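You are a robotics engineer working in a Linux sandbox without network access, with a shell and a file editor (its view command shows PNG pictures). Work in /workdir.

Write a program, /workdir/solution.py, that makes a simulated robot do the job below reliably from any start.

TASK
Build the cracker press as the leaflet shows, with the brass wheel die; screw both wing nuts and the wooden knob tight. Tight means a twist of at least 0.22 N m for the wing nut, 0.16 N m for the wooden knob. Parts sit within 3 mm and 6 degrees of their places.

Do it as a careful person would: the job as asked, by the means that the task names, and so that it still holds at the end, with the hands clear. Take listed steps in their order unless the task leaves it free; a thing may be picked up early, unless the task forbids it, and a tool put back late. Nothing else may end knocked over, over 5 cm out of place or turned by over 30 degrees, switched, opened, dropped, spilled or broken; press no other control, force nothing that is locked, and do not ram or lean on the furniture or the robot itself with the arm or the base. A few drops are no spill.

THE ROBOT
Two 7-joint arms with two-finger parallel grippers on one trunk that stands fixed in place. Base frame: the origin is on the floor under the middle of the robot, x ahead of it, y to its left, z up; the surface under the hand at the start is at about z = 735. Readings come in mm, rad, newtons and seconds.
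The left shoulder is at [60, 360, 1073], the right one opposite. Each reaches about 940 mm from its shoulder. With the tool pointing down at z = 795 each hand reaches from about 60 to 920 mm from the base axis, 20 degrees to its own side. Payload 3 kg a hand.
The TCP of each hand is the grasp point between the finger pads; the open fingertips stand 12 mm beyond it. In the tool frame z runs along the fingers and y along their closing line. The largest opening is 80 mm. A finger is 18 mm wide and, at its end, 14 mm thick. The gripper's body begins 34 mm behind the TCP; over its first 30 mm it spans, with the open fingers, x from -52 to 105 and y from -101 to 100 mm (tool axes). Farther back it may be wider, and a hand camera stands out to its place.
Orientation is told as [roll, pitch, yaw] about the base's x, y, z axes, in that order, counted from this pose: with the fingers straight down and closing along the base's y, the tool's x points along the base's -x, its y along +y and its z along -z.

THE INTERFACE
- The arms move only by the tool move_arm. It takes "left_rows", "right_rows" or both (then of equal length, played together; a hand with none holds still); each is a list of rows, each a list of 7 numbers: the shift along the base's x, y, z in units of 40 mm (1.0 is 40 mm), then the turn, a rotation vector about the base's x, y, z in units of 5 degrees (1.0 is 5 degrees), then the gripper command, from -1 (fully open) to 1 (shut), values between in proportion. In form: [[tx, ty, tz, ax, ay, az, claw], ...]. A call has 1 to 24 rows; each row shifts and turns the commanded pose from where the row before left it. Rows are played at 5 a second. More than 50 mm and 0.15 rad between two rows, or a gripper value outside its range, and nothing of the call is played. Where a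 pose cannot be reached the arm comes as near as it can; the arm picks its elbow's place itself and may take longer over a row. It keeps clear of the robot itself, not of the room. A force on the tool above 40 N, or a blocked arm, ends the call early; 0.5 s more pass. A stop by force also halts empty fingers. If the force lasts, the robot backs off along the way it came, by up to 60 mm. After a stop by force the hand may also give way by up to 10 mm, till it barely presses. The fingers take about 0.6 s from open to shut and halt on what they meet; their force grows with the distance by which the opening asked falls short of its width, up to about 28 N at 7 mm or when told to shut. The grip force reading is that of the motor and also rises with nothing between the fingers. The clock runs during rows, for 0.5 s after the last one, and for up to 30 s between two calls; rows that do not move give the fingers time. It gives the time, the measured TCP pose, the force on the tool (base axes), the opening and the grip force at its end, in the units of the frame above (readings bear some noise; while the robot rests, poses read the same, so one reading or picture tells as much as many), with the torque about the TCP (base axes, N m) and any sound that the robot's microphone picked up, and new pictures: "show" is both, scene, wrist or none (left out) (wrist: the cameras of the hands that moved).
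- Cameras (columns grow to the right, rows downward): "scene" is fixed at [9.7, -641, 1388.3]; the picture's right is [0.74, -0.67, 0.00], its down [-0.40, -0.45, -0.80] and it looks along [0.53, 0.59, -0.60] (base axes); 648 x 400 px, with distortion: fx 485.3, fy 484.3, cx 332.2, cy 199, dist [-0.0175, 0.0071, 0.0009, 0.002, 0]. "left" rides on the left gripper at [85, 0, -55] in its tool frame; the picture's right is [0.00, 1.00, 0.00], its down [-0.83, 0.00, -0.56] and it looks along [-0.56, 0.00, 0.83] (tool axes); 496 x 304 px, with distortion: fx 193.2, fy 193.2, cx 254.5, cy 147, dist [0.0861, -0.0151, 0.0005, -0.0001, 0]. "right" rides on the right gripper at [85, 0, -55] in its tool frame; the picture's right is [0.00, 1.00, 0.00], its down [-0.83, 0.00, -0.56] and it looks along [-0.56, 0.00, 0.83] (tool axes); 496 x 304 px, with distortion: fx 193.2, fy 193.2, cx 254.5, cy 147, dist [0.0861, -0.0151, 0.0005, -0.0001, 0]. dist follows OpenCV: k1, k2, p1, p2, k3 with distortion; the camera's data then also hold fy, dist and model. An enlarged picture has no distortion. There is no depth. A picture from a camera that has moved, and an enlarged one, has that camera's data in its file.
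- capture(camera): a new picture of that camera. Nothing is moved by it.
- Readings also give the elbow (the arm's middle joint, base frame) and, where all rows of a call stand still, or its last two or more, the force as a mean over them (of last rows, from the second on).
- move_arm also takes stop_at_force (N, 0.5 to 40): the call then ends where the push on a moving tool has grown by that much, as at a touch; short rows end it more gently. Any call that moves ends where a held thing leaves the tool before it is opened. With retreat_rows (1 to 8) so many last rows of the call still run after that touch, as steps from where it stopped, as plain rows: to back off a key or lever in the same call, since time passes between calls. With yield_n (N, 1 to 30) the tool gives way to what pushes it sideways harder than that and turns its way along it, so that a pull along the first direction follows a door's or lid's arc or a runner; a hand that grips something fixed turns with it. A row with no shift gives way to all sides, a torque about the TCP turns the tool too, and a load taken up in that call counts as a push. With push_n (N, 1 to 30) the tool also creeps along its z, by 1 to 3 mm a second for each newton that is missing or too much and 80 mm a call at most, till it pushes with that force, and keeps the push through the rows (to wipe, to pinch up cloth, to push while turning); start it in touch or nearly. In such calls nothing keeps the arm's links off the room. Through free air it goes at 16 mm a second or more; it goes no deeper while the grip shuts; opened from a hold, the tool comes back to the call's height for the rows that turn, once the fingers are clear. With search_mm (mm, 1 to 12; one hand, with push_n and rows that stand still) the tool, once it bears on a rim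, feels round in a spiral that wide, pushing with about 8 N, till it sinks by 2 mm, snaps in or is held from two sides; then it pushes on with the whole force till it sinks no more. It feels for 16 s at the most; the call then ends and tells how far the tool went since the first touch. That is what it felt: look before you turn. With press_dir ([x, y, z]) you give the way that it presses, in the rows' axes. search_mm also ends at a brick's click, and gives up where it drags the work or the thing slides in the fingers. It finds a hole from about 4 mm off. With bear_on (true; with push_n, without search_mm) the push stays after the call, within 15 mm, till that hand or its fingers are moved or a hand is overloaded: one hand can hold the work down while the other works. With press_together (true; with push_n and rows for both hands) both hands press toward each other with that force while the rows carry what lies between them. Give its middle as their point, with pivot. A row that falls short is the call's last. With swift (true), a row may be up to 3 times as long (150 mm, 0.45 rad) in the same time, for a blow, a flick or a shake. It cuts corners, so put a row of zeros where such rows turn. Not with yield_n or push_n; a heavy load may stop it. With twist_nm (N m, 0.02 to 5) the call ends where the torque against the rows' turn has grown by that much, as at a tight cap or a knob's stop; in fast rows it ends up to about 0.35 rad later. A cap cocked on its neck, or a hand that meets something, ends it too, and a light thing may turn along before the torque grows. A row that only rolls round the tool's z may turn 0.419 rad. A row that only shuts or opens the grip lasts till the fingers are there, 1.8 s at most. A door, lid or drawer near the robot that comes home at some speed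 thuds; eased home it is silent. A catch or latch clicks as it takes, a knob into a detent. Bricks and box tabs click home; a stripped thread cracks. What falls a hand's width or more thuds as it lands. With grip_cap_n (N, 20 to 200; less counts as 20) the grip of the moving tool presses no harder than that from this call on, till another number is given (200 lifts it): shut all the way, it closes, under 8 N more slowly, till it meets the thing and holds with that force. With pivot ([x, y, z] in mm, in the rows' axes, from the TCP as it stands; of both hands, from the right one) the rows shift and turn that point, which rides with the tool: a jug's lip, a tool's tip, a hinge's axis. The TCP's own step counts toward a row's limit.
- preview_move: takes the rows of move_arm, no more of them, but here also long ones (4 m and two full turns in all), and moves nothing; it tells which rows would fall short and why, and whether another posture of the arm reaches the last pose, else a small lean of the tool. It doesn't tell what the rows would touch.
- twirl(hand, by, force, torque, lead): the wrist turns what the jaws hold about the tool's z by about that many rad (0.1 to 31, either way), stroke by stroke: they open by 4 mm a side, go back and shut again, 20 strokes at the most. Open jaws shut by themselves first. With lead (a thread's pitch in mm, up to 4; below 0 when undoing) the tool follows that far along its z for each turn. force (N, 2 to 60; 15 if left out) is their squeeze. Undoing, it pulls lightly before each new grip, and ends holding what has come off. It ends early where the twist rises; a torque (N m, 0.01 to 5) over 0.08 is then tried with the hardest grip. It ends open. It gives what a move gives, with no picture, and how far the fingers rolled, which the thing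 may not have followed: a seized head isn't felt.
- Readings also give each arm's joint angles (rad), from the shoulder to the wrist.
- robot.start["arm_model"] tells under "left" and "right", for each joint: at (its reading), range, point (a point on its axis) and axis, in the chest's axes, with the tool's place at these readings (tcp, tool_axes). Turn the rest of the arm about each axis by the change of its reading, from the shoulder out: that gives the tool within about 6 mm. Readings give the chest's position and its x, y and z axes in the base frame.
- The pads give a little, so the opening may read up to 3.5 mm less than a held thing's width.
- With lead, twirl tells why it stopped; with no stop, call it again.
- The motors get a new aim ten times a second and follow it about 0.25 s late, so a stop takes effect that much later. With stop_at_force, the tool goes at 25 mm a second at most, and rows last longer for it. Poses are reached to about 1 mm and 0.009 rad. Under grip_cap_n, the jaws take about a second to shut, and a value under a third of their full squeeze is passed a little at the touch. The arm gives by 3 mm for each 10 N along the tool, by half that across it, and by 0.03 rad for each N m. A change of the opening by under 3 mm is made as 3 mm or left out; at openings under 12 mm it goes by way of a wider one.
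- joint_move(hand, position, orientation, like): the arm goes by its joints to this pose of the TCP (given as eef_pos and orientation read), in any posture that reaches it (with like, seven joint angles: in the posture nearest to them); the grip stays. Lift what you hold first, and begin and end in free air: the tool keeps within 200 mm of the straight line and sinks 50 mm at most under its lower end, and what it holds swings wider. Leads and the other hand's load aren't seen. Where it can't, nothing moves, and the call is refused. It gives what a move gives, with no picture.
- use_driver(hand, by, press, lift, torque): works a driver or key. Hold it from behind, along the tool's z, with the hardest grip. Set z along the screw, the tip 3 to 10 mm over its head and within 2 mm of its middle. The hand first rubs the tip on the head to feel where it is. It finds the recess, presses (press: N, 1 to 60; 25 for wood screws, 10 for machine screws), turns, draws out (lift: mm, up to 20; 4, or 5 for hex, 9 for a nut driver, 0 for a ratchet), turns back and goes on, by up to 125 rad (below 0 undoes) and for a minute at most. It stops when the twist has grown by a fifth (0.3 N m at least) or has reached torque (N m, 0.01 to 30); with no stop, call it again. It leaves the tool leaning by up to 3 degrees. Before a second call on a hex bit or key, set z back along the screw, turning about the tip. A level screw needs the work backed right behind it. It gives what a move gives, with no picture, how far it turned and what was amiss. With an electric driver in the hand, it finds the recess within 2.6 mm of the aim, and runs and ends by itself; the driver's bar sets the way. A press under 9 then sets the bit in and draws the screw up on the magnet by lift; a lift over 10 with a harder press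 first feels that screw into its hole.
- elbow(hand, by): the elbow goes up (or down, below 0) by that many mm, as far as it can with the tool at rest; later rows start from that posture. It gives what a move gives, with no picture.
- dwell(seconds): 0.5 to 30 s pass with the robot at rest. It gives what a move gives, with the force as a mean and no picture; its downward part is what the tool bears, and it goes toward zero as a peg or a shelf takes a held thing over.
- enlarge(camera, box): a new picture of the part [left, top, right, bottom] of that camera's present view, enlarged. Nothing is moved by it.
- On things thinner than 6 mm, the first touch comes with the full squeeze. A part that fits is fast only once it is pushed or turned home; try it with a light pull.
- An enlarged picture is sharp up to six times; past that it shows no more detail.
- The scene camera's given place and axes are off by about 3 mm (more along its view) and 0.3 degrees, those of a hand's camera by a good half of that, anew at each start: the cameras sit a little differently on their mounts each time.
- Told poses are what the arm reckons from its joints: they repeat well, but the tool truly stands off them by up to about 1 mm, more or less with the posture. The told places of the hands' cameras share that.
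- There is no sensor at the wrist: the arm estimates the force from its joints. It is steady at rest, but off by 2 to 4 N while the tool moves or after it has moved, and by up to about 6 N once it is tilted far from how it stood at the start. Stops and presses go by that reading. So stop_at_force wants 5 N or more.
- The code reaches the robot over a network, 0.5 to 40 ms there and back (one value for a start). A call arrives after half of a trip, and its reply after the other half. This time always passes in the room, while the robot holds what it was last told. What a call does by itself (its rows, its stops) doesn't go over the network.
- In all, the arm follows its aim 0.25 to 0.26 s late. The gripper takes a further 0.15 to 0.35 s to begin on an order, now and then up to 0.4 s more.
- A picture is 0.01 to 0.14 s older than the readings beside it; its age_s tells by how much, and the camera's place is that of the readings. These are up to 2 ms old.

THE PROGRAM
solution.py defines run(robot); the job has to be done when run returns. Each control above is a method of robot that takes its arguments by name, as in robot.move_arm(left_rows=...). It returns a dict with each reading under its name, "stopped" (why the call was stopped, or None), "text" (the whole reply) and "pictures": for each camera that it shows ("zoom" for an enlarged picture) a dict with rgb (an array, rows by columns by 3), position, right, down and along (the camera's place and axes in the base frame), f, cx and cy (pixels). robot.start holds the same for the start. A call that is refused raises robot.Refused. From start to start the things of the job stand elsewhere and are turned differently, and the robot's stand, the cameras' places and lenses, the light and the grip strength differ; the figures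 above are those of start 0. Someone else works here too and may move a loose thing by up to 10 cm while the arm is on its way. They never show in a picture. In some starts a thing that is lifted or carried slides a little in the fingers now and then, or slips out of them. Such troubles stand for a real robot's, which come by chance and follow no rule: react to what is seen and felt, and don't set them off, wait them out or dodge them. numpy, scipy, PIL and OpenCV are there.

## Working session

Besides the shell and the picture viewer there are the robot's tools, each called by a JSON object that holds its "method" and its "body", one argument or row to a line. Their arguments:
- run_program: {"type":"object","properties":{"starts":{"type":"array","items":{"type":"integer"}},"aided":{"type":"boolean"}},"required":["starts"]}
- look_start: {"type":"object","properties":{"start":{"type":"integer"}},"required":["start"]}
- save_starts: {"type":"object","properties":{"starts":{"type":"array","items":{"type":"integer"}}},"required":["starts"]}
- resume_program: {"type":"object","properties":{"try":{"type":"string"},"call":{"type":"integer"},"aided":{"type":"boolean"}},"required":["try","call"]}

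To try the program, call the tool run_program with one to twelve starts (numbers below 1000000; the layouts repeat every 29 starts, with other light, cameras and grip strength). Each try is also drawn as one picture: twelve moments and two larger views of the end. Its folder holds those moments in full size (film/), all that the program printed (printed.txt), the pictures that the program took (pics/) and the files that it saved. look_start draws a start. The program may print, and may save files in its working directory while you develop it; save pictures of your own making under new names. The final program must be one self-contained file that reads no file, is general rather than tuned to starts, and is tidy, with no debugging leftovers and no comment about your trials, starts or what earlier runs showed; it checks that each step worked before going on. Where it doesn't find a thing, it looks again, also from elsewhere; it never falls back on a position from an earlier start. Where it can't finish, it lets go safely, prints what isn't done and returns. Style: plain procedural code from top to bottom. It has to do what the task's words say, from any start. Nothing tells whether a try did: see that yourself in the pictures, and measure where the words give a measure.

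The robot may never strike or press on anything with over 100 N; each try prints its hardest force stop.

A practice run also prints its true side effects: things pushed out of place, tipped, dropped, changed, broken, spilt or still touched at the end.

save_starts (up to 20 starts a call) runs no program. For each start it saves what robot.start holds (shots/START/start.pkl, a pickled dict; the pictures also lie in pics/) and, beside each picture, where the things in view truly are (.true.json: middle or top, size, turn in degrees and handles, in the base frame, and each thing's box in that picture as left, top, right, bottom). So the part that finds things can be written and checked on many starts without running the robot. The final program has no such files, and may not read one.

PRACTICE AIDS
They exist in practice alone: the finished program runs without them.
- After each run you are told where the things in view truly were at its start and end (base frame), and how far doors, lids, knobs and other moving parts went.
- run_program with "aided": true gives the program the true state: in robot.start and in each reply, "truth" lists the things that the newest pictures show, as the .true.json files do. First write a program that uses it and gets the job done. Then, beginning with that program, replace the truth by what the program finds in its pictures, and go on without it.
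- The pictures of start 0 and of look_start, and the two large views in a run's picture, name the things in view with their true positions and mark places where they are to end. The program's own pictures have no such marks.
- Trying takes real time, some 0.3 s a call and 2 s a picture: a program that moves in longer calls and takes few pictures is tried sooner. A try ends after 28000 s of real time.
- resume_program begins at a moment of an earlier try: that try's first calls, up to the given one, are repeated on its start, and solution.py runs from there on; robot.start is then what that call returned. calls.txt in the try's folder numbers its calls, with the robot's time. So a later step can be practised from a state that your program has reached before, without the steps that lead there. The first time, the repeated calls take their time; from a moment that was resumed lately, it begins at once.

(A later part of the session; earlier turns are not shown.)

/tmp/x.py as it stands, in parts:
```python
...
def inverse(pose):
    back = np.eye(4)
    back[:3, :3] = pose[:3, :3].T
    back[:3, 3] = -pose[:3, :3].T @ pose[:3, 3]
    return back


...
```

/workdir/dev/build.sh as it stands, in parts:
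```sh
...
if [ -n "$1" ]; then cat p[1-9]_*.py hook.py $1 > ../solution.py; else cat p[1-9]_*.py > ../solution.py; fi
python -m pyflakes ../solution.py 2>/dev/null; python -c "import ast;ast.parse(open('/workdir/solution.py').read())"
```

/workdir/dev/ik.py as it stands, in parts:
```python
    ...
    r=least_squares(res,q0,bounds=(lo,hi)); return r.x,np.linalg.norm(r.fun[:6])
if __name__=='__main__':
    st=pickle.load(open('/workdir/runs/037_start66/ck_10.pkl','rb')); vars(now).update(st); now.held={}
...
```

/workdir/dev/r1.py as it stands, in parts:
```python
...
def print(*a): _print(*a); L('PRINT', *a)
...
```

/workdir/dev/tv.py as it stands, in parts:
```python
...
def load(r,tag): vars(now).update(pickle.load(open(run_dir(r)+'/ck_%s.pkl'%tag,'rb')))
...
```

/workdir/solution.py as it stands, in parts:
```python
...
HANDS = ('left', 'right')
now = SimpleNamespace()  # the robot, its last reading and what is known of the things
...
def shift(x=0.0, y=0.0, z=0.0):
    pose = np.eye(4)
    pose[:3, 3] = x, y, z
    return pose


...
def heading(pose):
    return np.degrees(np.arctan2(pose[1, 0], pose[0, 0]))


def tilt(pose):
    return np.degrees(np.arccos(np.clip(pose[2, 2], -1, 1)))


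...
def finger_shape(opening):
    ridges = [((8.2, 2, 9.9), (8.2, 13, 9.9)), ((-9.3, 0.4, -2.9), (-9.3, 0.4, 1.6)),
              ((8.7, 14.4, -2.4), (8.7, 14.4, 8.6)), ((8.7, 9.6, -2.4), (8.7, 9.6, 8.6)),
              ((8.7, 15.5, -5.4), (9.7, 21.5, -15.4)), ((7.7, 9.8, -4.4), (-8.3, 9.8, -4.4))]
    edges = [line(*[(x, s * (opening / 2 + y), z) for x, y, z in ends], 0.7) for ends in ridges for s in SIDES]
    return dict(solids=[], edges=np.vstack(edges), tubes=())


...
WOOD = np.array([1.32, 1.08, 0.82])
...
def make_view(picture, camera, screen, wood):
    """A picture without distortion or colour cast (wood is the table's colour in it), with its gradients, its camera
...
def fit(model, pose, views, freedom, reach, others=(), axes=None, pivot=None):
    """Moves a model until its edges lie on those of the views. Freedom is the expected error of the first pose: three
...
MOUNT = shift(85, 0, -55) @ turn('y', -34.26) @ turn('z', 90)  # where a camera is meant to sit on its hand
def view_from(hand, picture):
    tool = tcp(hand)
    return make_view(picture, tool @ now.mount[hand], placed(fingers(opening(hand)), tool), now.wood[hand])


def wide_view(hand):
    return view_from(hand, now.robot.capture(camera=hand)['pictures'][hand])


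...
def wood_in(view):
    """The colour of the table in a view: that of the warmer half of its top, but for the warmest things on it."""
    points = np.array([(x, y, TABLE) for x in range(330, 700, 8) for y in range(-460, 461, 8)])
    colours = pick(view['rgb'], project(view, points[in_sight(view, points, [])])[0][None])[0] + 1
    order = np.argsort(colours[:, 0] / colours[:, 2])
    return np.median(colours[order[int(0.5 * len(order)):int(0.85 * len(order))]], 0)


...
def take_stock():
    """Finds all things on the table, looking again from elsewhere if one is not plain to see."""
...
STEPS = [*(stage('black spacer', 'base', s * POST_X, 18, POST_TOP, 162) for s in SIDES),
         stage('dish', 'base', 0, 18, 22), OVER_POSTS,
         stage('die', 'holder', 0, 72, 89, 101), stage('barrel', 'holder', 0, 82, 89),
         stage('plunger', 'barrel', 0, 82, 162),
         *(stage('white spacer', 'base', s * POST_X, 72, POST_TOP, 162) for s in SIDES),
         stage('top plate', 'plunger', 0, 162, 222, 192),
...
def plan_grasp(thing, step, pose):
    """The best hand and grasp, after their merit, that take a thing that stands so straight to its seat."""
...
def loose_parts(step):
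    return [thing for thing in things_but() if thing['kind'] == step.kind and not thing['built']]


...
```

{"method": "run_program", "body": {
  "starts": [28,100,101,102,103,104,105,106]
}}

```text
start 28: the program ran to its end; ended at 1048 s after 607 calls; force stops 0; side effects: none; picture: runs/045_start28/film.png
truly, at the start (base frame, mm): press base middle [665.0, -66.0, 830.0], turned -36.0 degrees; steel drip dish middle [679.0, 90.0, 750.0], turned 79.0 degrees; short black spacer middle [585.0, 76.0, 764.0], turned 119.0 degrees; long white spacer middle [738.0, 93.0, 786.0], turned -94.0 degrees; short black spacer middle [593.0, 211.0, 764.0], turned -162.0 degrees; long white spacer middle [798.0, 89.0, 786.0], turned -94.0 degrees; die holder middle [682.0, 217.0, 761.0], turned -94.0 degrees; red top plate middle [781.0, 210.0, 755.0], turned -94.0 degrees; brass wheel die middle [669.0, -321.0, 752.0], turned -86.0 degrees; press barrel middle [764.0, -239.0, 781.0], turned -86.0 degrees; plunger middle [769.0, -319.0, 811.0], turned -86.0 degrees; blue stop ring middle [598.0, -269.0, 748.0], turned -119.0 degrees; wing nut middle [750.0, -531.0, 743.0], turned -108.0 degrees; wing nut middle [552.0, -494.0, 743.0], turned 105.0 degrees; wooden knob middle [725.0, -407.0, 761.0], turned 121.0 degrees; press parts tray middle [699.0, 180.0, 747.0], turned -94.0 degrees
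truly, at the end (base frame, mm): press base middle [638.0, -51.0, 830.0], turned -36.0 degrees; steel drip dish middle [638.0, -49.0, 762.0], turned 48.0 degrees; short black spacer middle [593.0, -17.0, 776.0], turned 113.0 degrees; long white spacer middle [683.0, -84.0, 852.0], turned -105.0 degrees; short black spacer middle [683.0, -84.0, 776.0], turned 176.0 degrees; long white spacer middle [594.0, -17.0, 852.0], turned -166.0 degrees; die holder middle [638.0, -51.0, 811.0], turned -36.0 degrees; red top plate middle [639.0, -52.0, 903.0], turned -36.0 degrees; press barrel middle [638.0, -52.0, 857.0], turned -43.0 degrees; plunger middle [639.0, -51.0, 887.0], turned -37.0 degrees; blue stop ring middle [639.0, -52.0, 916.0], turned -80.0 degrees; wing nut middle [593.0, -18.0, 920.0], turned 128.0 degrees; wing nut middle [683.0, -84.0, 920.0], turned 120.0 degrees; wooden knob middle [639.0, -51.0, 965.0], turned -117.0 degrees; press fittings tray middle [689.0, -320.0, 741.0], turned -86.0 degrees
The press is built.

start 100: the program ran to its end; ended at 1002 s after 580 calls; force stops 0; side effects: none; picture: runs/045_start100/film.png
truly, at the start (base frame, mm): press base middle [532.0, -6.0, 830.0], turned -125.0 degrees; steel drip dish middle [511.0, 189.0, 750.0], turned -83.0 degrees; short black spacer middle [630.0, 371.0, 764.0], turned -72.0 degrees; long white spacer middle [641.0, 195.0, 786.0], turned -83.0 degrees; short black spacer middle [489.0, 282.0, 764.0], turned -83.0 degrees; long white spacer middle [701.0, 203.0, 786.0], turned -83.0 degrees; die holder middle [562.0, 306.0, 761.0], turned -83.0 degrees; red top plate middle [745.0, 296.0, 749.0], turned 14.0 degrees; brass wheel die middle [574.0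, -261.0, 752.0], turned -92.0 degrees; press barrel middle [656.0, -177.0, 781.0], turned -148.0 degrees; plunger middle [673.0, -271.0, 811.0], turned -92.0 degrees; blue stop ring middle [662.0, -321.0, 748.0], turned 93.0 degrees; wing nut middle [473.0, -159.0, 749.0], turned -9.0 degrees; wing nut middle [470.0, -250.0, 749.0], turned 75.0 degrees; wooden knob middle [575.0, -362.0, 761.0], turned 75.0 degrees; steel ribbon die middle [577.0, -184.0, 752.0], turned -92.0 degrees
truly, at the end (base frame, mm): press base middle [532.0, -6.0, 830.0], turned -125.0 degrees; steel drip dish middle [532.0, -6.0, 762.0], turned -58.0 degrees; short black spacer middle [564.0, 40.0, 776.0], turned -102.0 degrees; long white spacer middle [499.0, -52.0, 852.0], turned -113.0 degrees; short black spacer middle [499.0, -52.0, 776.0], turned -132.0 degrees; long white spacer middle [564.0, 40.0, 852.0], turned -103.0 degrees; die holder middle [532.0, -6.0, 811.0], turned -125.0 degrees; red top plate middle [531.0, -6.0, 903.0], turned -125.0 degrees; press barrel middle [532.0, -6.0, 857.0], turned -118.0 degrees; plunger middle [532.0, -7.0, 887.0], turned -125.0 degrees; blue stop ring middle [532.0, -7.0, 916.0], turned 124.0 degrees; wing nut middle [500.0, -52.0, 920.0], turned -45.0 degrees; wing nut middle [564.0, 40.0, 920.0], turned 134.0 degrees; wooden knob middle [532.0, -7.0, 965.0], turned -159.0 degrees; yellow t-shirt middle [649.0, 736.0, 770.0], its own corners (two of the hem, then the upper outer ends) [[674.0, 676.0, 736.0], [626.0, 727.0, 736.0], [660.0, 842.0, 736.0], [688.0, 760.0, 736.0]], the middle of its top edge [671.0, 752.0, 812.0], 17% lying open; press parts tray middle [586.0, 274.0, 747.0], turned -83.0 degrees
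The press is built.

start 101: the program ran to its end; ended at 992 s after 574 calls; force stops 0; side effects: none; picture: runs/045_start101/film.png
truly, at the start (base frame, mm): press base middle [693.0, -34.0, 830.0], turned -8.0 degrees; steel drip dish middle [547.0, 192.0, 750.0], turned 32.0 degrees; short black spacer middle [460.0, 295.0, 758.0], turned -55.0 degrees; long white spacer middle [700.0, 155.0, 786.0], turned -90.0 degrees; short black spacer middle [560.0, 260.0, 764.0], turned -90.0 degrees; long white spacer middle [760.0, 155.0, 786.0], turned -90.0 degrees; die holder middle [635.0, 275.0, 761.0], turned -90.0 degrees; red top plate middle [786.0, 254.0, 751.0], turned 151.0 degrees; brass wheel die middle [618.0, -308.0, 752.0], turned -63.0 degrees; press barrel middle [677.0, -253.0, 781.0], turned -137.0 degrees; plunger middle [732.0, -332.0, 811.0], turned 91.0 degrees; blue stop ring middle [600.0, -397.0, 748.0], turned 37.0 degrees; wing nut middle [513.0, -274.0, 751.0], turned -63.0 degrees; wing nut middle [468.0, -388.0, 743.0], turned 47.0 degrees; wooden knob middle [662.0, -374.0, 761.0], turned -63.0 degrees; press parts tray middle [655.0, 240.0, 747.0], turned -90.0 degrees
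truly, at the end (base frame, mm): press base middle [665.0, -20.0, 830.0], turned -7.0 degrees; steel drip dish middle [665.0, -19.0, 762.0], turned 5.0 degrees; short black spacer middle [721.0, -27.0, 776.0], turned -72.0 degrees; long white spacer middle [720.0, -27.0, 852.0], turned -72.0 degrees; short black spacer middle [610.0, -12.0, 776.0], turned -112.0 degrees; long white spacer middle [610.0, -12.0, 852.0], turned -77.0 degrees; die holder middle [665.0, -19.0, 811.0], turned -7.0 degrees; red top plate middle [665.0, -20.0, 903.0], turned 173.0 degrees; press barrel middle [665.0, -20.0, 857.0], turned -170.0 degrees; plunger middle [665.0, -20.0, 887.0], turned 84.0 degrees; blue stop ring middle [665.0, -20.0, 916.0], turned 50.0 degrees; wing nut middle [721.0, -27.0, 920.0], turned -60.0 degrees; wing nut middle [609.0, -13.0, 920.0], turned 131.0 degrees; wooden knob middle [665.0, -20.0, 965.0], turned 57.0 degrees; yellow t-shirt middle [699.0, 686.0, 770.0], its own corners (two of the hem, then the upper outer ends) [[724.0, 626.0, 736.0], [676.0, 677.0, 736.0], [710.0, 792.0, 736.0], [738.0, 710.0, 736.0]], the middle of its top edge [721.0, 702.0, 812.0], 17% lying open; press fittings tray middle [636.0, -299.0, 741.0], turned -63.0 degrees
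The press is built.

start 102: the program ran to its end; ended at 956 s after 573 calls; force stops 0; side effects: none; picture: runs/045_start102/film.png
truly, at the start (base frame, mm): press base middle [738.0, -6.0, 830.0], turned 84.0 degrees; steel drip dish middle [598.0, 214.0, 750.0], turned -148.0 degrees; short black spacer middle [543.0, 358.0, 758.0], turned 106.0 degrees; long white spacer middle [750.0, 155.0, 786.0], turned -90.0 degrees; short black spacer middle [710.0, 178.0, 764.0], turned -69.0 degrees; long white spacer middle [810.0, 155.0, 786.0], turned -90.0 degrees; die holder middle [685.0, 275.0, 761.0], turned -90.0 degrees; red top plate middle [785.0, 275.0, 755.0], turned -90.0 degrees; brass wheel die middle [664.0, -336.0, 752.0], turned -94.0 degrees; press barrel middle [769.0, -269.0, 781.0], turned -94.0 degrees; plunger middle [763.0, -349.0, 811.0], turned -94.0 degrees; blue stop ring middle [617.0, -401.0, 748.0], turned -66.0 degrees; wing nut middle [592.0, -252.0, 751.0], turned -94.0 degrees; wing nut middle [667.0, -435.0, 749.0], turned 75.0 degrees; wooden knob middle [740.0, -439.0, 761.0], turned -47.0 degrees; steel ribbon die middle [670.0, -258.0, 752.0], turned -94.0 degrees
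truly, at the end (base frame, mm): press base middle [698.0, -10.0, 830.0], turned 85.0 degrees; steel drip dish middle [697.0, -9.0, 762.0], turned 132.0 degrees; short black spacer middle [693.0, -66.0, 776.0], turned 71.0 degrees; long white spacer middle [693.0, -66.0, 852.0], turned -100.0 degrees; short black spacer middle [703.0, 46.0, 776.0], turned -69.0 degrees; long white spacer middle [703.0, 45.0, 852.0], turned -96.0 degrees; die holder middle [698.0, -10.0, 811.0], turned -96.0 degrees; red top plate middle [699.0, -11.0, 903.0], turned -96.0 degrees; press barrel middle [698.0, -11.0, 857.0], turned -91.0 degrees; plunger middle [699.0, -11.0, 887.0], turned -95.0 degrees; blue stop ring middle [699.0, -11.0, 916.0], turned -31.0 degrees; wing nut middle [693.0, -66.0, 920.0], turned -53.0 degrees; wing nut middle [703.0, 46.0, 920.0], turned 121.0 degrees; wooden knob middle [699.0, -11.0, 965.0], turned 76.0 degrees; press fittings tray middle [684.0, -338.0, 741.0], turned -94.0 degrees
The press is built.

start 103: the program ran to its end; ended at 948 s after 566 calls; force stops 1, the hardest at 40 N; side effects: none; picture: runs/045_start103/film.png
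truly, at the start (base frame, mm): press base middle [476.0, 10.0, 830.0], turned 166.0 degrees; steel drip dish middle [400.0, 266.0, 750.0], turned -97.0 degrees; short black spacer middle [493.0, 428.0, 758.0], turned -155.0 degrees; long white spacer middle [548.0, 201.0, 786.0], turned -95.0 degrees; short black spacer middle [432.0, 323.0, 764.0], turned 15.0 degrees; long white spacer middle [608.0, 196.0, 786.0], turned -95.0 degrees; die holder middle [493.0, 326.0, 761.0], turned -95.0 degrees; red top plate middle [684.0, 295.0, 748.0], turned -26.0 degrees; brass wheel die middle [477.0, -289.0, 752.0], turned -75.0 degrees; press barrel middle [554.0, -191.0, 781.0], turned -75.0 degrees; plunger middle [571.0, -290.0, 811.0], turned 61.0 degrees; blue stop ring middle [444.0, -394.0, 748.0], turned 26.0 degrees; wing nut middle [358.0, -212.0, 749.0], turned -61.0 degrees; wing nut middle [400.0, -304.0, 751.0], turned -75.0 degrees; wooden knob middle [568.0, -375.0, 761.0], turned 164.0 degrees; press fittings tray middle [496.0, -284.0, 741.0], turned -75.0 degrees
truly, at the end (base frame, mm): press base middle [476.0, 9.0, 830.0], turned 166.0 degrees; long white spacer middle [531.0, -5.0, 852.0], turned -84.0 degrees; short black spacer middle [422.0, 23.0, 776.0], turned -45.0 degrees; long white spacer middle [422.0, 23.0, 852.0], turned -89.0 degrees; die holder middle [477.0, 9.0, 811.0], turned -14.0 degrees; red top plate middle [477.0, 10.0, 903.0], turned -14.0 degrees; press barrel middle [477.0, 9.0, 857.0], turned -40.0 degrees; plunger middle [477.0, 10.0, 887.0], turned 75.0 degrees; blue stop ring middle [478.0, 10.0, 916.0], turned 45.0 degrees; wing nut middle [422.0, 23.0, 920.0], turned 143.0 degrees; wing nut middle [531.0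, -5.0, 920.0], turned -54.0 degrees; wooden knob middle [477.0, 10.0, 965.0], turned -63.0 degrees; yellow t-shirt middle [549.0, 736.0, 770.0], its own corners (two of the hem, then the upper outer ends) [[574.0, 676.0, 736.0], [526.0, 727.0, 736.0], [560.0, 842.0, 736.0], [588.0, 760.0, 736.0]], the middle of its top edge [571.0, 752.0, 812.0], 17% lying open; press parts tray middle [510.0, 290.0, 747.0], turned -95.0 degrees; press fittings tray middle [496.0, -284.0, 741.0], turned -75.0 degrees; steel ribbon die middle [457.0, -214.0, 752.0], turned -75.0 degrees
The press is built.

start 104: the program ran to its end; ended at 372 s after 109 calls; force stops 0; side effects: none; picture: runs/045_start104/film.png
truly, at the start (base frame, mm): press base middle [569.0, -7.0, 830.0], turned -144.0 degrees; steel drip dish middle [447.0, 234.0, 750.0], turned 134.0 degrees; short black spacer middle [392.0, 372.0, 758.0], turned -144.0 degrees; long white spacer middle [600.0, 205.0, 786.0], turned -90.0 degrees; short black spacer middle [511.0, 187.0, 764.0], turned -109.0 degrees; long white spacer middle [660.0, 205.0, 786.0], turned -90.0 degrees; die holder middle [535.0, 325.0, 761.0], turned -90.0 degrees; red top plate middle [704.0, 315.0, 750.0], turned -22.0 degrees; brass wheel die middle [488.0, -266.0, 752.0], turned -95.0 degrees; press barrel middle [613.0, -196.0, 781.0], turned 15.0 degrees; plunger middle [556.0, -363.0, 811.0], turned -100.0 degrees; blue stop ring middle [557.0, -262.0, 748.0], turned -4.0 degrees; wing nut middle [400.0, -172.0, 749.0], turned 10.0 degrees; wing nut middle [403.0, -242.0, 749.0], turned 122.0 degrees; wooden knob middle [491.0, -344.0, 761.0], turned -95.0 degrees; press parts tray middle [555.0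, 290.0, 747.0], turned -90.0 degrees
truly, at the end (base frame, mm): press base middle [569.0, -7.0, 830.0], turned -144.0 degrees; steel drip dish middle [447.0, 234.0, 750.0], turned 134.0 degrees; short black spacer middle [383.0, 366.0, 758.0], turned -136.0 degrees; long white spacer middle [600.0, 205.0, 786.0], turned -90.0 degrees; short black spacer middle [511.0, 187.0, 764.0], turned -109.0 degrees; long white spacer middle [660.0, 205.0, 786.0], turned -90.0 degrees; die holder middle [535.0, 325.0, 761.0], turned -90.0 degrees; red top plate middle [704.0, 315.0, 750.0], turned -22.0 degrees; brass wheel die middle [488.0, -266.0, 752.0], turned -95.0 degrees; press barrel middle [613.0, -196.0, 781.0], turned 15.0 degrees; plunger middle [556.0, -363.0, 811.0], turned -100.0 degrees; blue stop ring middle [557.0, -262.0, 748.0], turned -4.0 degrees; wing nut middle [400.0, -172.0, 749.0], turned 10.0 degrees; wing nut middle [403.0, -242.0, 749.0], turned 122.0 degrees; wooden knob middle [491.0, -344.0, 761.0], turned -95.0 degrees; press parts tray middle [555.0, 290.0, 747.0], turned -90.0 degrees
black spacer: the right hand was stopped: the pose is out of its reach
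black spacer: the right hand was stopped: the pose is out of its reach
black spacer: the right hand was stopped: the pose is out of its reach
black spacer: the right hand was stopped: the pose is out of its reach
black spacer: the right hand was stopped: the pose is out of its reach
black spacer: the right hand was stopped: the pose is out of its reach
black spacer: the right hand was stopped: the pose is out of its reach
black spacer: the right hand was stopped: the pose is out of its reach
black spacer: the right hand was stopped: the pose is out of its reach
black spacer: the right hand was stopped: the pose is out of its reach
black spacer: the right hand was stopped: the pose is out of its reach
black spacer: the right hand was stopped: the pose is out of its reach
withdrawing the right hand: the right hand was stopped: the pose is out of its reach
Not done: black spacer, black spacer, dish, holder, die, barrel, plunger, white spacer, white spacer, top plate, nut, nut, ring, knob

start 105: the program ran to its end; ended at 1153 s after 606 calls; force stops 0; side effects: none; picture: runs/045_start105/film.png
truly, at the start (base frame, mm): press base middle [625.0, 16.0, 830.0], turned -172.0 degrees; steel drip dish middle [558.0, 156.0, 750.0], turned -96.0 degrees; short black spacer middle [503.0, 366.0, 758.0], turned -133.0 degrees; long white spacer middle [700.0, 155.0, 786.0], turned -90.0 degrees; short black spacer middle [707.0, 244.0, 764.0], turned 61.0 degrees; long white spacer middle [760.0, 155.0, 786.0], turned -90.0 degrees; die holder middle [635.0, 275.0, 761.0], turned -90.0 degrees; red top plate middle [818.0, 257.0, 749.0], turned -156.0 degrees; brass wheel die middle [598.0, -332.0, 752.0], turned -86.0 degrees; press barrel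 middle [687.0, -265.0, 781.0], turned -92.0 degrees; plunger middle [669.0, -389.0, 811.0], turned 60.0 degrees; blue stop ring middle [554.0, -403.0, 748.0], turned -21.0 degrees; wing nut middle [515.0, -260.0, 751.0], turned -86.0 degrees; wing nut middle [657.0, -172.0, 743.0], turned -38.0 degrees; wooden knob middle [510.0, -340.0, 761.0], turned 97.0 degrees; steel ribbon die middle [592.0, -255.0, 752.0], turned -86.0 degrees
truly, at the end (base frame, mm): press base middle [625.0, 16.0, 830.0], turned -172.0 degrees; steel drip dish middle [625.0, 15.0, 762.0], turned -148.0 degrees; long white spacer middle [570.0, 8.0, 852.0], turned -61.0 degrees; short black spacer middle [681.0, 24.0, 776.0], turned 39.0 degrees; die holder middle [625.0, 15.0, 811.0], turned -172.0 degrees; red top plate middle [624.0, 15.0, 904.0], turned 7.0 degrees; press barrel middle [624.0, 15.0, 857.0], turned -93.0 degrees; plunger middle [625.0, 15.0, 887.0], turned 97.0 degrees; blue stop ring middle [624.0, 15.0, 917.0], turned -8.0 degrees; wing nut middle [570.0, 8.0, 920.0], turned 96.0 degrees; wing nut middle [681.0, 23.0, 920.0], turned 97.0 degrees; wooden knob middle [625.0, 15.0, 966.0], turned -133.0 degrees; press fittings tray middle [618.0, -331.0, 741.0], turned -86.0 degrees; yellow t-shirt middle [699.0, 686.0, 770.0], its own corners (two of the hem, then the upper outer ends) [[724.0, 626.0, 736.0], [676.0, 677.0, 736.0], [710.0, 792.0, 736.0], [738.0, 710.0, 736.0]], the middle of its top edge [721.0, 702.0, 812.0], 17% lying open; steel ribbon die middle [592.0, -255.0, 752.0], turned -86.0 degrees
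top plate: the top plate does not go on
The press is built.

start 106: the program ran to its end; ended at 1098 s after 640 calls; force stops 1, the hardest at 40 N; side effects: none; picture: runs/045_start106/film.png
truly, at the start (base frame, mm): press base middle [624.0, 58.0, 830.0], turned 112.0 degrees; steel drip dish middle [852.0, 383.0, 744.0], turned -159.0 degrees; short black spacer middle [571.0, 204.0, 758.0], turned 93.0 degrees; long white spacer middle [700.0, 255.0, 786.0], turned -90.0 degrees; short black spacer middle [538.0, 362.0, 764.0], turned 166.0 degrees; long white spacer middle [760.0, 255.0, 786.0], turned -90.0 degrees; die holder middle [635.0, 375.0, 761.0], turned -90.0 degrees; red top plate middle [735.0, 375.0, 755.0], turned -90.0 degrees; brass wheel die middle [630.0, -234.0, 752.0], turned -84.0 degrees; press barrel middle [710.0, -182.0, 781.0], turned -159.0 degrees; plunger middle [707.0, -253.0, 811.0], turned -122.0 degrees; blue stop ring middle [581.0, -269.0, 748.0], turned -79.0 degrees; wing nut middle [547.0, -218.0, 749.0], turned -50.0 degrees; wing nut middle [501.0, -272.0, 743.0], turned -9.0 degrees; wooden knob middle [624.0, -336.0, 761.0], turned -75.0 degrees; steel ribbon die middle [622.0, -156.0, 752.0], turned -84.0 degrees
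truly, at the end (base frame, mm): press base middle [624.0, 57.0, 830.0], turned 112.0 degrees; short black spacer middle [602.0, 110.0, 776.0], turned 82.0 degrees; long white spacer middle [645.0, 6.0, 852.0], turned -128.0 degrees; short black spacer middle [645.0, 6.0, 776.0], turned 134.0 degrees; long white spacer middle [603.0, 110.0, 852.0], turned -134.0 degrees; die holder middle [624.0, 58.0, 811.0], turned -68.0 degrees; red top plate middle [624.0, 58.0, 903.0], turned -68.0 degrees; press barrel middle [624.0, 57.0, 857.0], turned -142.0 degrees; plunger middle [624.0, 58.0, 887.0], turned -67.0 degrees; blue stop ring middle [624.0, 57.0, 916.0], turned -53.0 degrees; wing nut middle [645.0, 6.0, 920.0], turned 128.0 degrees; wing nut middle [602.0, 109.0, 920.0], turned 133.0 degrees; wooden knob middle [624.0, 58.0, 965.0], turned 51.0 degrees; press parts tray middle [655.0, 340.0, 747.0], turned -90.0 degrees
nut: the nut slipped out of the fingers
The press is built.
```

```bash
cd /workdir/runs; cut -c1-260 045_start104/calls.txt | sed -n 1,112p
```

```text
1 1.4 s move_arm
2 1.4 s capture
3 1.5 s enlarge
4 1.7 s capture
5 3.9 s move_arm
6 3.9 s capture
7 4.0 s enlarge
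8 4.1 s capture
9 5.9 s move_arm
10 6.0 s capture
11 7.8 s move_arm
12 7.8 s capture
13 10.2 s move_arm
14 10.2 s capture
15 12.5 s move_arm
16 12.6 s capture
17 14.9 s move_arm
18 14.9 s capture
19 17.1 s move_arm
20 17.2 s capture
21 49.2 s move_arm
22 49.3 s capture
23 51.3 s move_arm
24 51.3 s capture
25 53.5 s move_arm
26 53.5 s capture
27 55.7 s move_arm
28 55.7 s capture
29 58.1 s move_arm
30 58.1 s capture
31 60.4 s move_arm
32 60.5 s capture
33 62.8 s move_arm
34 62.9 s capture
35 65.2 s move_arm
36 65.3 s capture
37 98.0 s move_arm
38 102.0 s move_arm
39 102.0 s capture
40 105.3 s move_arm
41 107.4 s move_arm
42 109.8 s move_arm
43 110.7 s move_arm
44 113.0 s move_arm
45 113.1 s capture
46 146.0 s move_arm
47 146.1 s capture
48 149.2 s move_arm
49 151.4 s move_arm
50 153.7 s move_arm
51 154.6 s move_arm
52 157.0 s move_arm
53 157.0 s capture
54 189.7 s move_arm
55 191.2 s joint_move
56 197.3 s move_arm
57 198.1 s move_arm
58 198.1 s capture
59 201.3 s move_arm
60 203.4 s move_arm
61 205.8 s move_arm
62 206.7 s move_arm
63 209.0 s move_arm
64 209.1 s capture
65 245.9 s move_arm
66 247.0 s move_arm
67 251.3 s joint_move
68 256.3 s move_arm
69 256.3 s capture
70 259.4 s move_arm
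71 261.5 s move_arm
72 263.9 s move_arm
73 264.8 s move_arm
74 267.1 s move_arm
75 267.2 s capture
76 302.5 s move_arm
77 307.9 s move_arm
78 309.8 s move_arm
79 309.8 s capture
80 312.8 s move_arm
81 315.0 s move_arm
82 317.3 s move_arm
83 318.2 s move_arm
84 320.6 s move_arm
85 320.6 s capture
86 351.7 s move_arm
87 352.9 s move_arm
88 353.6 s move_arm
89 354.8 s move_arm
90 355.5 s move_arm
91 357.0 s move_arm
92 357.8 s move_arm
93 359.3 s move_arm
94 360.0 s move_arm
95 361.0 s move_arm
96 361.7 s move_arm
97 362.8 s move_arm
98 363.6 s move_arm
99 364.7 s move_arm
100 365.4 s move_arm
101 366.2 s move_arm
102 366.9 s move_arm
103 367.7 s move_arm
104 368.4 s move_arm
105 369.1 s move_arm
106 369.9 s move_arm
107 370.6 s move_arm
108 371.3 s move_arm
109 372.1 s move_arm
```

View /workdir/runs/045_start104/film.png

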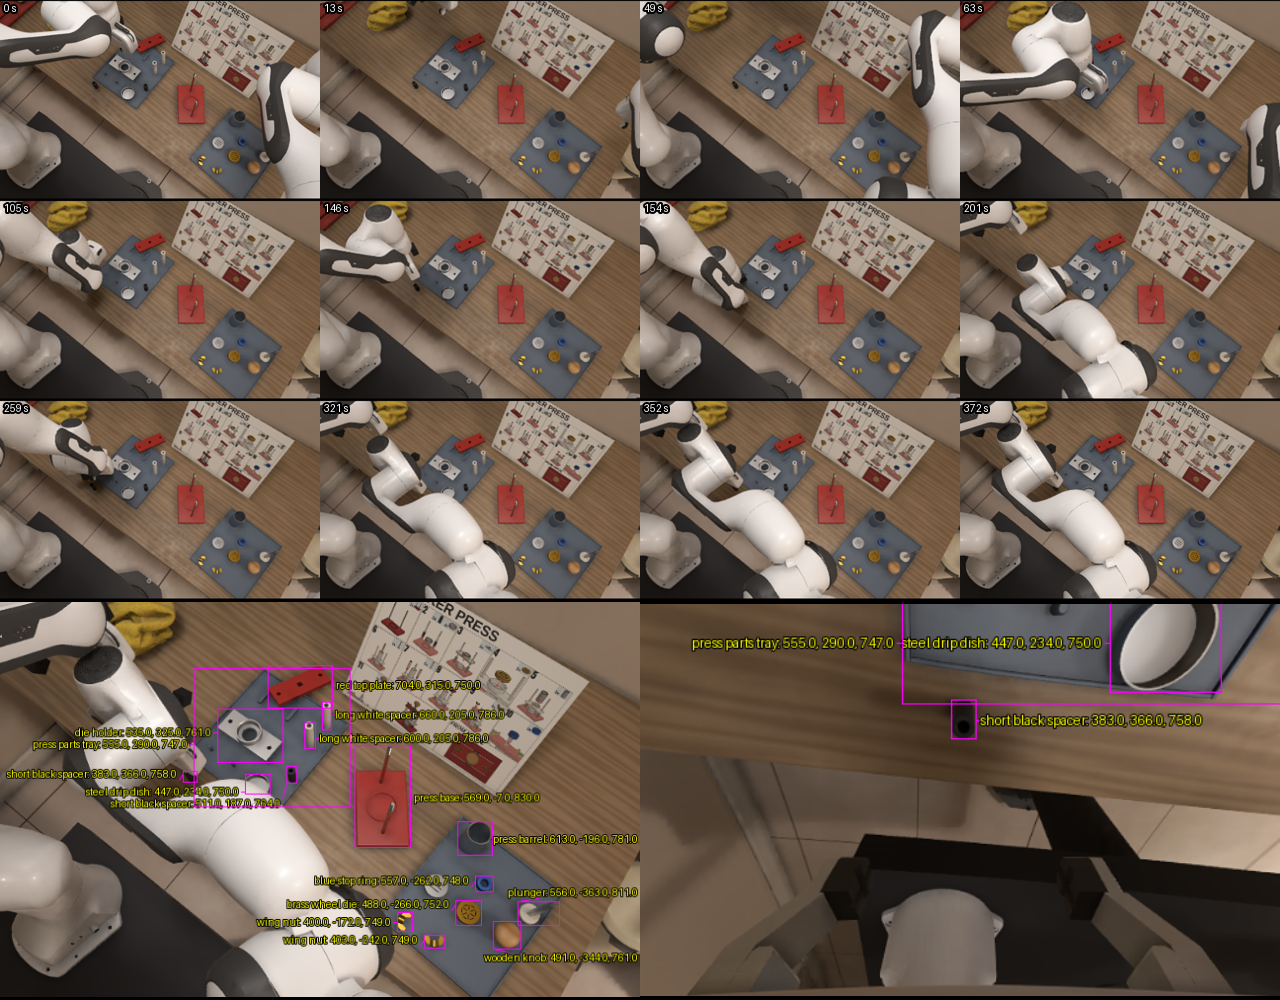

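```bash
cd /workdir/runs; ls 045_start104 045_start104/pics | head -50; cat 045_start104/pics/$(ls 045_start104/pics | grep json | sed -n 5p); ls ../dev; cat ../dev/hook.py | head -80
```

```text
045_start104:
calls.txt
film
film.png
pics
printed.txt
solution.py

045_start104/pics:
000_left.json
000_left.png
000_right.json
000_right.png
000_scene.json
000_scene.png
002_left.json
002_left.png
003_zoom.json
003_zoom.png
004_left.json
004_left.png
006_right.json
006_right.png
007_zoom.json
007_zoom.png
008_right.json
008_right.png
011_left.json
011_left.png
013_right.json
013_right.png
015_left.json
015_left.png
018_right.json
018_right.png
020_left.json
020_left.png
022_right.json
022_right.png
025_left.json
025_left.png
027_right.json
027_right.png
029_left.json
029_left.png
032_right.json
032_right.png
034_left.json
034_left.png
036_right.json
{"position": [357.3, 299.8, 1111.1], "right": [0.0017, 1.0, -0.0013], "down": [0.9235, -0.0011, 0.3835], "along": [0.3835, -0.0018, -0.9235], "f": 323.2, "cx": 247.1, "cy": 52.0, "age_s": 0.029}b21.txt
b22.txt
ba.py
bad.py
bad1.pkl
bad12.pkl
bad13.pkl
bad2.pkl
bad_hardA.pkl
bad_hardB.pkl
bak
bench.py
build.sh
ctx.sh
dbg1.py
drops.py
drops21.pkl
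drops22.pkl
e.py
e1.py
e2.py
e3.py
e4.py
e5.py
e6.py
e7.py
ed.py
hard.pkl
hardA.pkl
hardB.pkl
hook.py
ik.py
io0.py
lg.sh
lib0.py
list.py
list.txt
m.png
m2.png
mc.py
mc2.py
mc3.py
mc4.py
mont.py
mont0.png
mont12.png
mont18.png
mont6.png
o0.txt
o1.txt
o2.txt
p1_shapes.py
p2_vision.py
p3_motion.py
p4_look.py
p5_take.py
p6_build.py
p7_shift.py
p8_seek.py
p9_job.py
pl0.txt
pl1.txt
plan.py
r1.py
r2.py
r3.py
r4.py
reg.py
sc.py
slips.py
stock
stock.py
t.py
t2.py
t3.py
top.py
tr.py
tv.py
tv2.py
why.py
wing.py
wing2.py
wing3.py
worse1.pkl
worse2.pkl


# ================= development hook (not part of the final program)
import pickle, os, time, sys, traceback
np.set_printoptions(precision=1, suppress=True, linewidth=200)
DEV = SimpleNamespace(calls=0, truth={}, n=0, log=open('log.txt', 'w', buffering=1), t0=time.time())
NAMES={'press base':'base','steel drip dish':'dish','short black spacer':'black spacer','long white spacer':'white spacer','die holder':'holder','red top plate':'top plate','brass wheel die':'die','steel ribbon die':'spare die','press barrel':'barrel','plunger':'plunger','blue stop ring':'ring','wing nut':'nut','wooden knob':'knob','press parts tray':'left tray','press fittings tray':'right tray'}
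import builtins
def L(*a): builtins.print('[%d %.0fs]' % (DEV.calls, now.reading.get('clock', 0)), *a, file=DEV.log)
def P(p): return '(%.1f %.1f %.1f h%.1f t%.1f)' % (*p[:3, 3], heading(p), tilt(p))
def T(p): return '(%.1f %.1f %.1f y%.1f t%.1f)' % (*p[:3, 3], yaw_of(p), 180 - tilt(p))
class Proxy:
    def __init__(s, r): s.r = r; s.start = r.start; s.Refused = r.Refused
    def __getattr__(s, k):
        f = getattr(s.r, k)
        def g(**kw):
            r = f(**kw); DEV.calls += 1
            if r.get('truth'): DEV.truth = r['truth']
            if k not in ('capture', 'enlarge', 'preview_move'):
                h = kw.get('hand') or ('left' if 'left_rows' in kw else 'right'); old = now.reading; now.reading = r
                rows = kw.get(h + '_rows', [])
                L('  ', k if k != 'move_arm' else 'mv', h[0], len(rows), T(tcp(h)), 'w%.1f' % opening(h), 'F', np.array(r[h + '_ft_force']), 'Mz%.2f' % r[h + '_moment'][2], 'q7 %.0f' % np.degrees(r[h + '_joint angles'][6]), 'q%d,%d,%d' % tuple(np.degrees(r[h + '_joint angles'][:3])),
                  {a: b for a, b in kw.items() if 'rows' not in a and a != 'hand'} or '', 'STOP ' + r['stopped'].split(': ', 1)[-1][:70] if r['stopped'] else '', r.get('heard') or '')
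                if k != 'move_arm' or 'search_mm' in kw or 'twist_nm' in kw and r['stopped']: L(r['text'].split('clock:')[0][:400].replace('\n', '|'))
                now.reading = old
            return r
        return g
_make_view = make_view
def make_view(picture, camera, screen, wood):
    v = _make_view(picture, camera, screen, wood); DEV.n += 1; v['id'] = DEV.n
    os.makedirs('v', exist_ok=True); pickle.dump((picture, camera, screen, wood), open('v/%03d.pkl' % DEV.n, 'wb'))
    return v
_fit = fit; DEV.depth = 0; DEV.fits = []
def fit(model, pose, views, freedom, reach, others=(), axes=None, pivot=None):
    out, score = _fit(model, pose, views, freedom, reach, others, axes, pivot)
    kind = next((k for k, m in SHAPES.items() if m is model), 'fingers')
    if not DEV.depth:
        DEV.fits.append(dict(kind=kind, pose=pose, views=[v['id'] for v in views], freedom=freedom, reach=reach, others=list(others), axes=axes, pivot=pivot, out=out, score=score, call=DEV.calls))
        near_ = [t for t in DEV.truth if NAMES.get(t['name']) == kind]; tr = ''
        if near_:
            m = middle(kind, out); t = min(near_, key=lambda t: np.linalg.norm(m - t['centre'])); tr = 'err %s yaw %d tilt %d' % (m - t['centre'], t['yaw'], t['tilt'])
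        d = out[:3, 3] - pose[:3, 3]
        L('fit#%d' % (len(DEV.fits) - 1), kind, [v['id'] for v in views], P(out), 'moved', d if axes is None else d @ axes[:3, :3], 's%.2f' % score, tr)
    return out, score
_find = find
def find(kind, *a):
    DEV.depth += 1
    try: r = _find(kind, *a)
    finally: DEV.depth -= 1
    L('find', kind, None if r[0] is None else P(r[0]), 's%.2f' % r[1]); return r
def traced(name, show=lambda r: ''):
    f = globals()[name]
    def g(*a, **k):
        t = time.process_time(); r = f(*a, **k); L(name, *[x for x in a if isinstance(x, str)], '->', show(r), 'cpu %.1f' % (time.process_time() - t)); return r
    globals()[name] = g
def checkpoint(tag):
    state = {k: v for k, v in vars(now).items() if k not in ('robot', 'reading')}
    pickle.dump(state, open('ck_%s.pkl' % tag, 'wb')); pickle.dump(DEV.fits, open('fits.pkl', 'wb'))
    L('==== checkpoint', tag, 'real %.0f' % (time.time() - DEV.t0))
def restore(robot, path):
    begin(Proxy(robot)); vars(now).update(pickle.load(open(path, 'rb'))); now.aim = {hand: tcp(hand) for hand in HANDS}
```

```bash
cd /workdir/dev && cat > replay.py <<'EOF'
import sys, json, glob, pickle, time, numpy as np
from PIL import Image
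exec(open('/workdir/solution.py').read())
np.set_printoptions(precision=1, suppress=True, linewidth=200)
def P(p): return '(%.1f %.1f %.1f h%.1f t%.1f)' % (*p[:3, 3], heading(p), tilt(p))
def replay(run):
    files=[f for f in sorted(glob.glob(f'/workdir/runs/{run}/pics/*.json')) if '/000_' not in f]
    def pic():
        f=files.pop(0); d=json.load(open(f)); d['rgb']=np.array(Image.open(f[:-4]+'png').convert('RGB'))
        return d
    TCP={}
    def capture(camera):
        d=pic(); c=np.eye(4); c[:3,:3]=Rotation.from_matrix(np.array([d['right'],d['down'],d['along']]).T).as_matrix(); c[:3,3]=d['position']
        TCP[camera]=c@inverse(MOUNT); return {'pictures':{camera:d}}
    def enlarge(camera, box): return {'pictures':{'zoom':pic()}}
    g=globals()
    now.robot=SimpleNamespace(capture=capture, enlarge=enlarge); now.things=[]
    now.claw, now.held, now.mount, now.wood, now.lens = dict.fromkeys(HANDS, -1.0), {}, {}, {}, {}
    now.unreached={h:[] for h in HANDS}
    g['tcp']=lambda h: TCP[h]; g['opening']=lambda h: 79.9; g['travel']=lambda h,goal: None
    def wide_view(hand):
        p=capture(hand)['pictures'][hand]; return view_from(hand,p)
    g['wide_view']=wide_view
    _find=find
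    def f(kind,*a):
        r=_find(kind,*a); print('find',kind,None if r[0] is None else P(r[0]),'%.2f'%r[1],flush=True); now.views=a[1]; return r
    g['find']=f
    take_stock()
    g['find']=_find
if __name__=='__main__':
    replay(sys.argv[1])
    pickle.dump(now.things,open(f'/tmp/things_{sys.argv[1]}.pkl','wb'))
    for t in loose_parts(STEPS[0]): print(P(t['pose']), plan_grasp(t,STEPS[0],t['pose'])[:2])
EOF
time python3 replay.py 045_start104
```

```text
find leaflet (747.7 5.5 735.6 h-2.0 t0.0) 0.50
find base (565.6 -12.3 740.7 h36.9 t0.0) 0.65
find left tray (551.5 285.4 734.9 h-90.0 t0.0) 0.48
find right tray (507.6 -266.4 734.8 h-94.5 t0.0) 0.45
find ring (557.1 -263.1 741.0 h0.0 t0.0) 0.63
find die (488.5 -266.2 746.0 h-0.0 t0.0) 0.58
find top plate (700.5 309.5 746.8 h158.2 t6.7) 0.80
find holder (532.6 320.2 751.4 h89.8 t0.4) 0.58
find knob (492.3 -345.0 740.9 h0.0 t0.0) 0.67
find white spacer (657.6 199.3 741.1 h-0.0 t0.0) 0.56
find white spacer (597.7 199.4 741.2 h0.0 t0.0) 0.53
find plunger (556.3 -363.4 741.1 h-13.6 t0.0) 0.60
find barrel (613.8 -196.1 741.0 h0.0 t0.0) 0.27
find barrel (613.8 -196.1 741.0 h-0.0 t0.0) 0.31
find barrel (613.8 -196.2 741.1 h0.0 t0.0) 0.36
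find spare die (495.0 -188.7 745.8 h0.0 t0.0) 0.38
find dish (443.5 229.7 741.1 h0.0 t0.0) 0.45
find black spacer (389.5 368.6 735.0 h-0.0 t0.0) 0.75
find black spacer (509.0 181.7 741.1 h-0.0 t0.0) 0.46
find nut (394.1 -248.3 749.3 h121.2 t90.0) 0.56
find nut (399.3 -162.5 749.2 h8.8 t89.8) 0.45
(389.5 368.6 735.0 h-0.0 t0.0) (0, None)
(509.0 181.7 741.1 h-0.0 t0.0) (0, None)
real	0m45.239s
user	0m44.572s
sys	0m0.344s
```

```bash
cd /workdir/runs; for s in 103 106; do echo == $s; grep -vn "s move_arm$\|s capture$\|s enlarge$" 045_start$s/calls.txt | cut -c1-200 | head -30; ls 045_start$s/film; done
```

```text
== 103
00_0s.png
01_56s.png
02_92s.png
03_119s.png
04_178s.png
05_230s.png
06_319s.png
07_395s.png
08_543s.png
09_671s.png
10_875s.png
11_948s.png
== 106
00_0s.png
01_70s.png
02_97s.png
03_144s.png
04_216s.png
05_267s.png
06_370s.png
07_461s.png
08_639s.png
09_881s.png
10_978s.png
11_1098s.png
```

```bash
cd /workdir/dev && cat > calib.py <<'EOF'
import sys, json, glob, numpy as np
from PIL import Image
exec(open('/workdir/solution.py').read())
np.set_printoptions(precision=2, suppress=True, linewidth=200)
def load(f):
    d=json.load(open(f)); d['rgb']=np.array(Image.open(f[:-4]+'png').convert('RGB')); return d
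def pose_of(d):
    c=np.eye(4); c[:3,:3]=Rotation.from_matrix(np.array([d['right'],d['down'],d['along']]).T).as_matrix(); c[:3,3]=d['position']; return c
now.things=[]
for run in sorted(glob.glob('/workdir/runs/04[25]_start*')):
    files=[f for f in sorted(glob.glob(f'{run}/pics/*.json')) if '/000_' not in f]
    for hand,(a,b) in zip(HANDS,((0,1),(3,4))):
        d,z=load(files[a]),load(files[b])
        wood=wood_in(make_view(d,pose_of(d),[],WOOD))
        view=make_view(z,MOUNT,[],wood)
        tries=[fit(finger_shape(79.9),shift(x=x),[view],[3,3,3,0,0,0],4) for x in (-3,0,3)]
        print(run[-12:],hand,*['%s %.2f'%(p[:3,3],s) for p,s in tries])
EOF
python3 calib.py
```

```text
/042_start20 left [ 1.96  0.08 -2.94] 0.99 [ 1.97  0.08 -2.94] 0.99 [ 1.97  0.08 -2.94] 0.99
/042_start20 right [-2.92 -0.2   2.77] 0.96 [-2.92 -0.2   2.76] 0.96 [-2.91 -0.2   2.76] 0.96
/042_start21 left [-3.29  1.09  3.28] 0.97 [-3.28  1.09  3.27] 0.97 [-3.28  1.09  3.27] 0.97
/042_start21 right [-1.66  0.28  3.91] 0.59 [1.76 2.64 1.07] 0.96 [1.76 2.64 1.06] 0.96
/042_start22 left [-3.57 -1.17  4.3 ] 0.88 [-3.56 -1.17  4.3 ] 0.88 [0.08 1.35 1.51] 0.51
/042_start22 right [ 0.45 -0.2   0.61] 0.95 [ 0.45 -0.2   0.61] 0.95 [ 0.46 -0.2   0.61] 0.95
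/042_start23 left [ 0.68 -0.26  0.37] 0.97 [ 0.69 -0.26  0.37] 0.97 [ 0.69 -0.26  0.37] 0.97
/042_start23 right [-0.35  2.07  0.78] 0.94 [-0.34  2.07  0.77] 0.94 [-0.34  2.07  0.77] 0.94
/042_start24 left [-0.71 -0.2   0.18] 0.95 [-0.7  -0.2   0.18] 0.95 [-0.7  -0.2   0.18] 0.95
/042_start24 right [ 2.73  0.15 -2.18] 0.93 [ 2.73  0.15 -2.18] 0.93 [ 2.74  0.15 -2.18] 0.93
/042_start25 left [-2.35  1.02  2.2 ] 0.96 [-2.35  1.02  2.19] 0.96 [ 1.15 -1.47 -0.58] 0.60
/042_start25 right [ 0.94 -1.6  -0.65] 0.96 [ 0.95 -1.6  -0.65] 0.96 [ 0.95 -1.6  -0.65] 0.96
/042_start26 left [ 1.04  0.61 -1.9 ] 0.96 [ 1.04  0.62 -1.9 ] 0.96 [ 1.05  0.62 -1.9 ] 0.96
/042_start26 right [-1.1  -0.67 -0.25] 0.96 [-1.1  -0.67 -0.26] 0.96 [-1.09 -0.67 -0.26] 0.96
/042_start27 left [ 1.63  0.61 -0.85] 0.96 [ 1.63  0.62 -0.85] 0.96 [ 1.63  0.62 -0.85] 0.96
/042_start27 right [ 0.2  -1.85 -0.98] 0.98 [ 0.21 -1.85 -0.98] 0.98 [ 0.21 -1.85 -0.99] 0.98
045_start100 left [ 0.28 -1.63 -0.01] 0.99 [ 0.28 -1.63 -0.02] 0.99 [ 0.29 -1.63 -0.02] 0.99
045_start100 right [ 0.69 -1.23  1.51] 0.98 [ 0.7  -1.23  1.51] 0.98 [ 0.7  -1.23  1.51] 0.98
045_start101 left [ 0.62  1.1  -1.47] 0.96 [ 0.62  1.1  -1.48] 0.96 [ 0.63  1.1  -1.48] 0.96
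045_start101 right [-0.73  1.    2.09] 0.94 [-0.73  1.    2.09] 0.94 [-0.72  1.    2.09] 0.94
045_start102 left [-1.87  0.75 -0.24] 0.96 [-1.86  0.75 -0.24] 0.96 [-1.86  0.75 -0.24] 0.96
045_start102 right [-1.09  0.56  3.59] 0.97 [-1.09  0.56  3.58] 0.97 [-1.08  0.56  3.58] 0.97
045_start103 left [ 1.99  0.83 -1.71] 0.97 [ 2.    0.83 -1.71] 0.97 [ 2.    0.83 -1.71] 0.97
045_start103 right [-2.4  -0.01  5.35] 0.93 [-2.39 -0.01  5.35] 0.93 [-2.39 -0.01  5.35] 0.93
045_start104 left [-2.26 -0.97 -0.08] 0.57 [-2.25 -0.97 -0.09] 0.57 [ 2.81 -2.12 -1.5 ] 0.47
045_start104 right [-5.04  0.69  2.67] 0.42 [-1.55 -1.69  5.11] 0.95 [1.97 0.75 2.33] 0.58
045_start105 left [ 0.54 -0.62  2.19] 0.95 [ 0.54 -0.63  2.19] 0.95 [ 0.55 -0.63  2.19] 0.95
045_start105 right [ 0.88 -1.54 -2.11] 0.97 [ 0.88 -1.54 -2.11] 0.97 [ 0.88 -1.54 -2.11] 0.97
045_start106 left [-4.22 -0.55 -0.35] 0.43 [ 2.76 -0.55 -0.37] 0.98 [ 2.77 -0.55 -0.37] 0.98
045_start106 right [-2.99  1.12  1.94] 0.93 [-2.98  1.12  1.93] 0.93 [ 0.78 -1.51 -0.94] 0.59
/045_start28 left [ 0.47 -0.75 -2.14] 0.94 [ 0.48 -0.75 -2.14] 0.94 [ 0.48 -0.75 -2.14] 0.94
/045_start28 right [-0.11  0.1  -1.33] 0.93 [-0.1   0.1  -1.33] 0.93 [-0.1   0.1  -1.33] 0.93
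```

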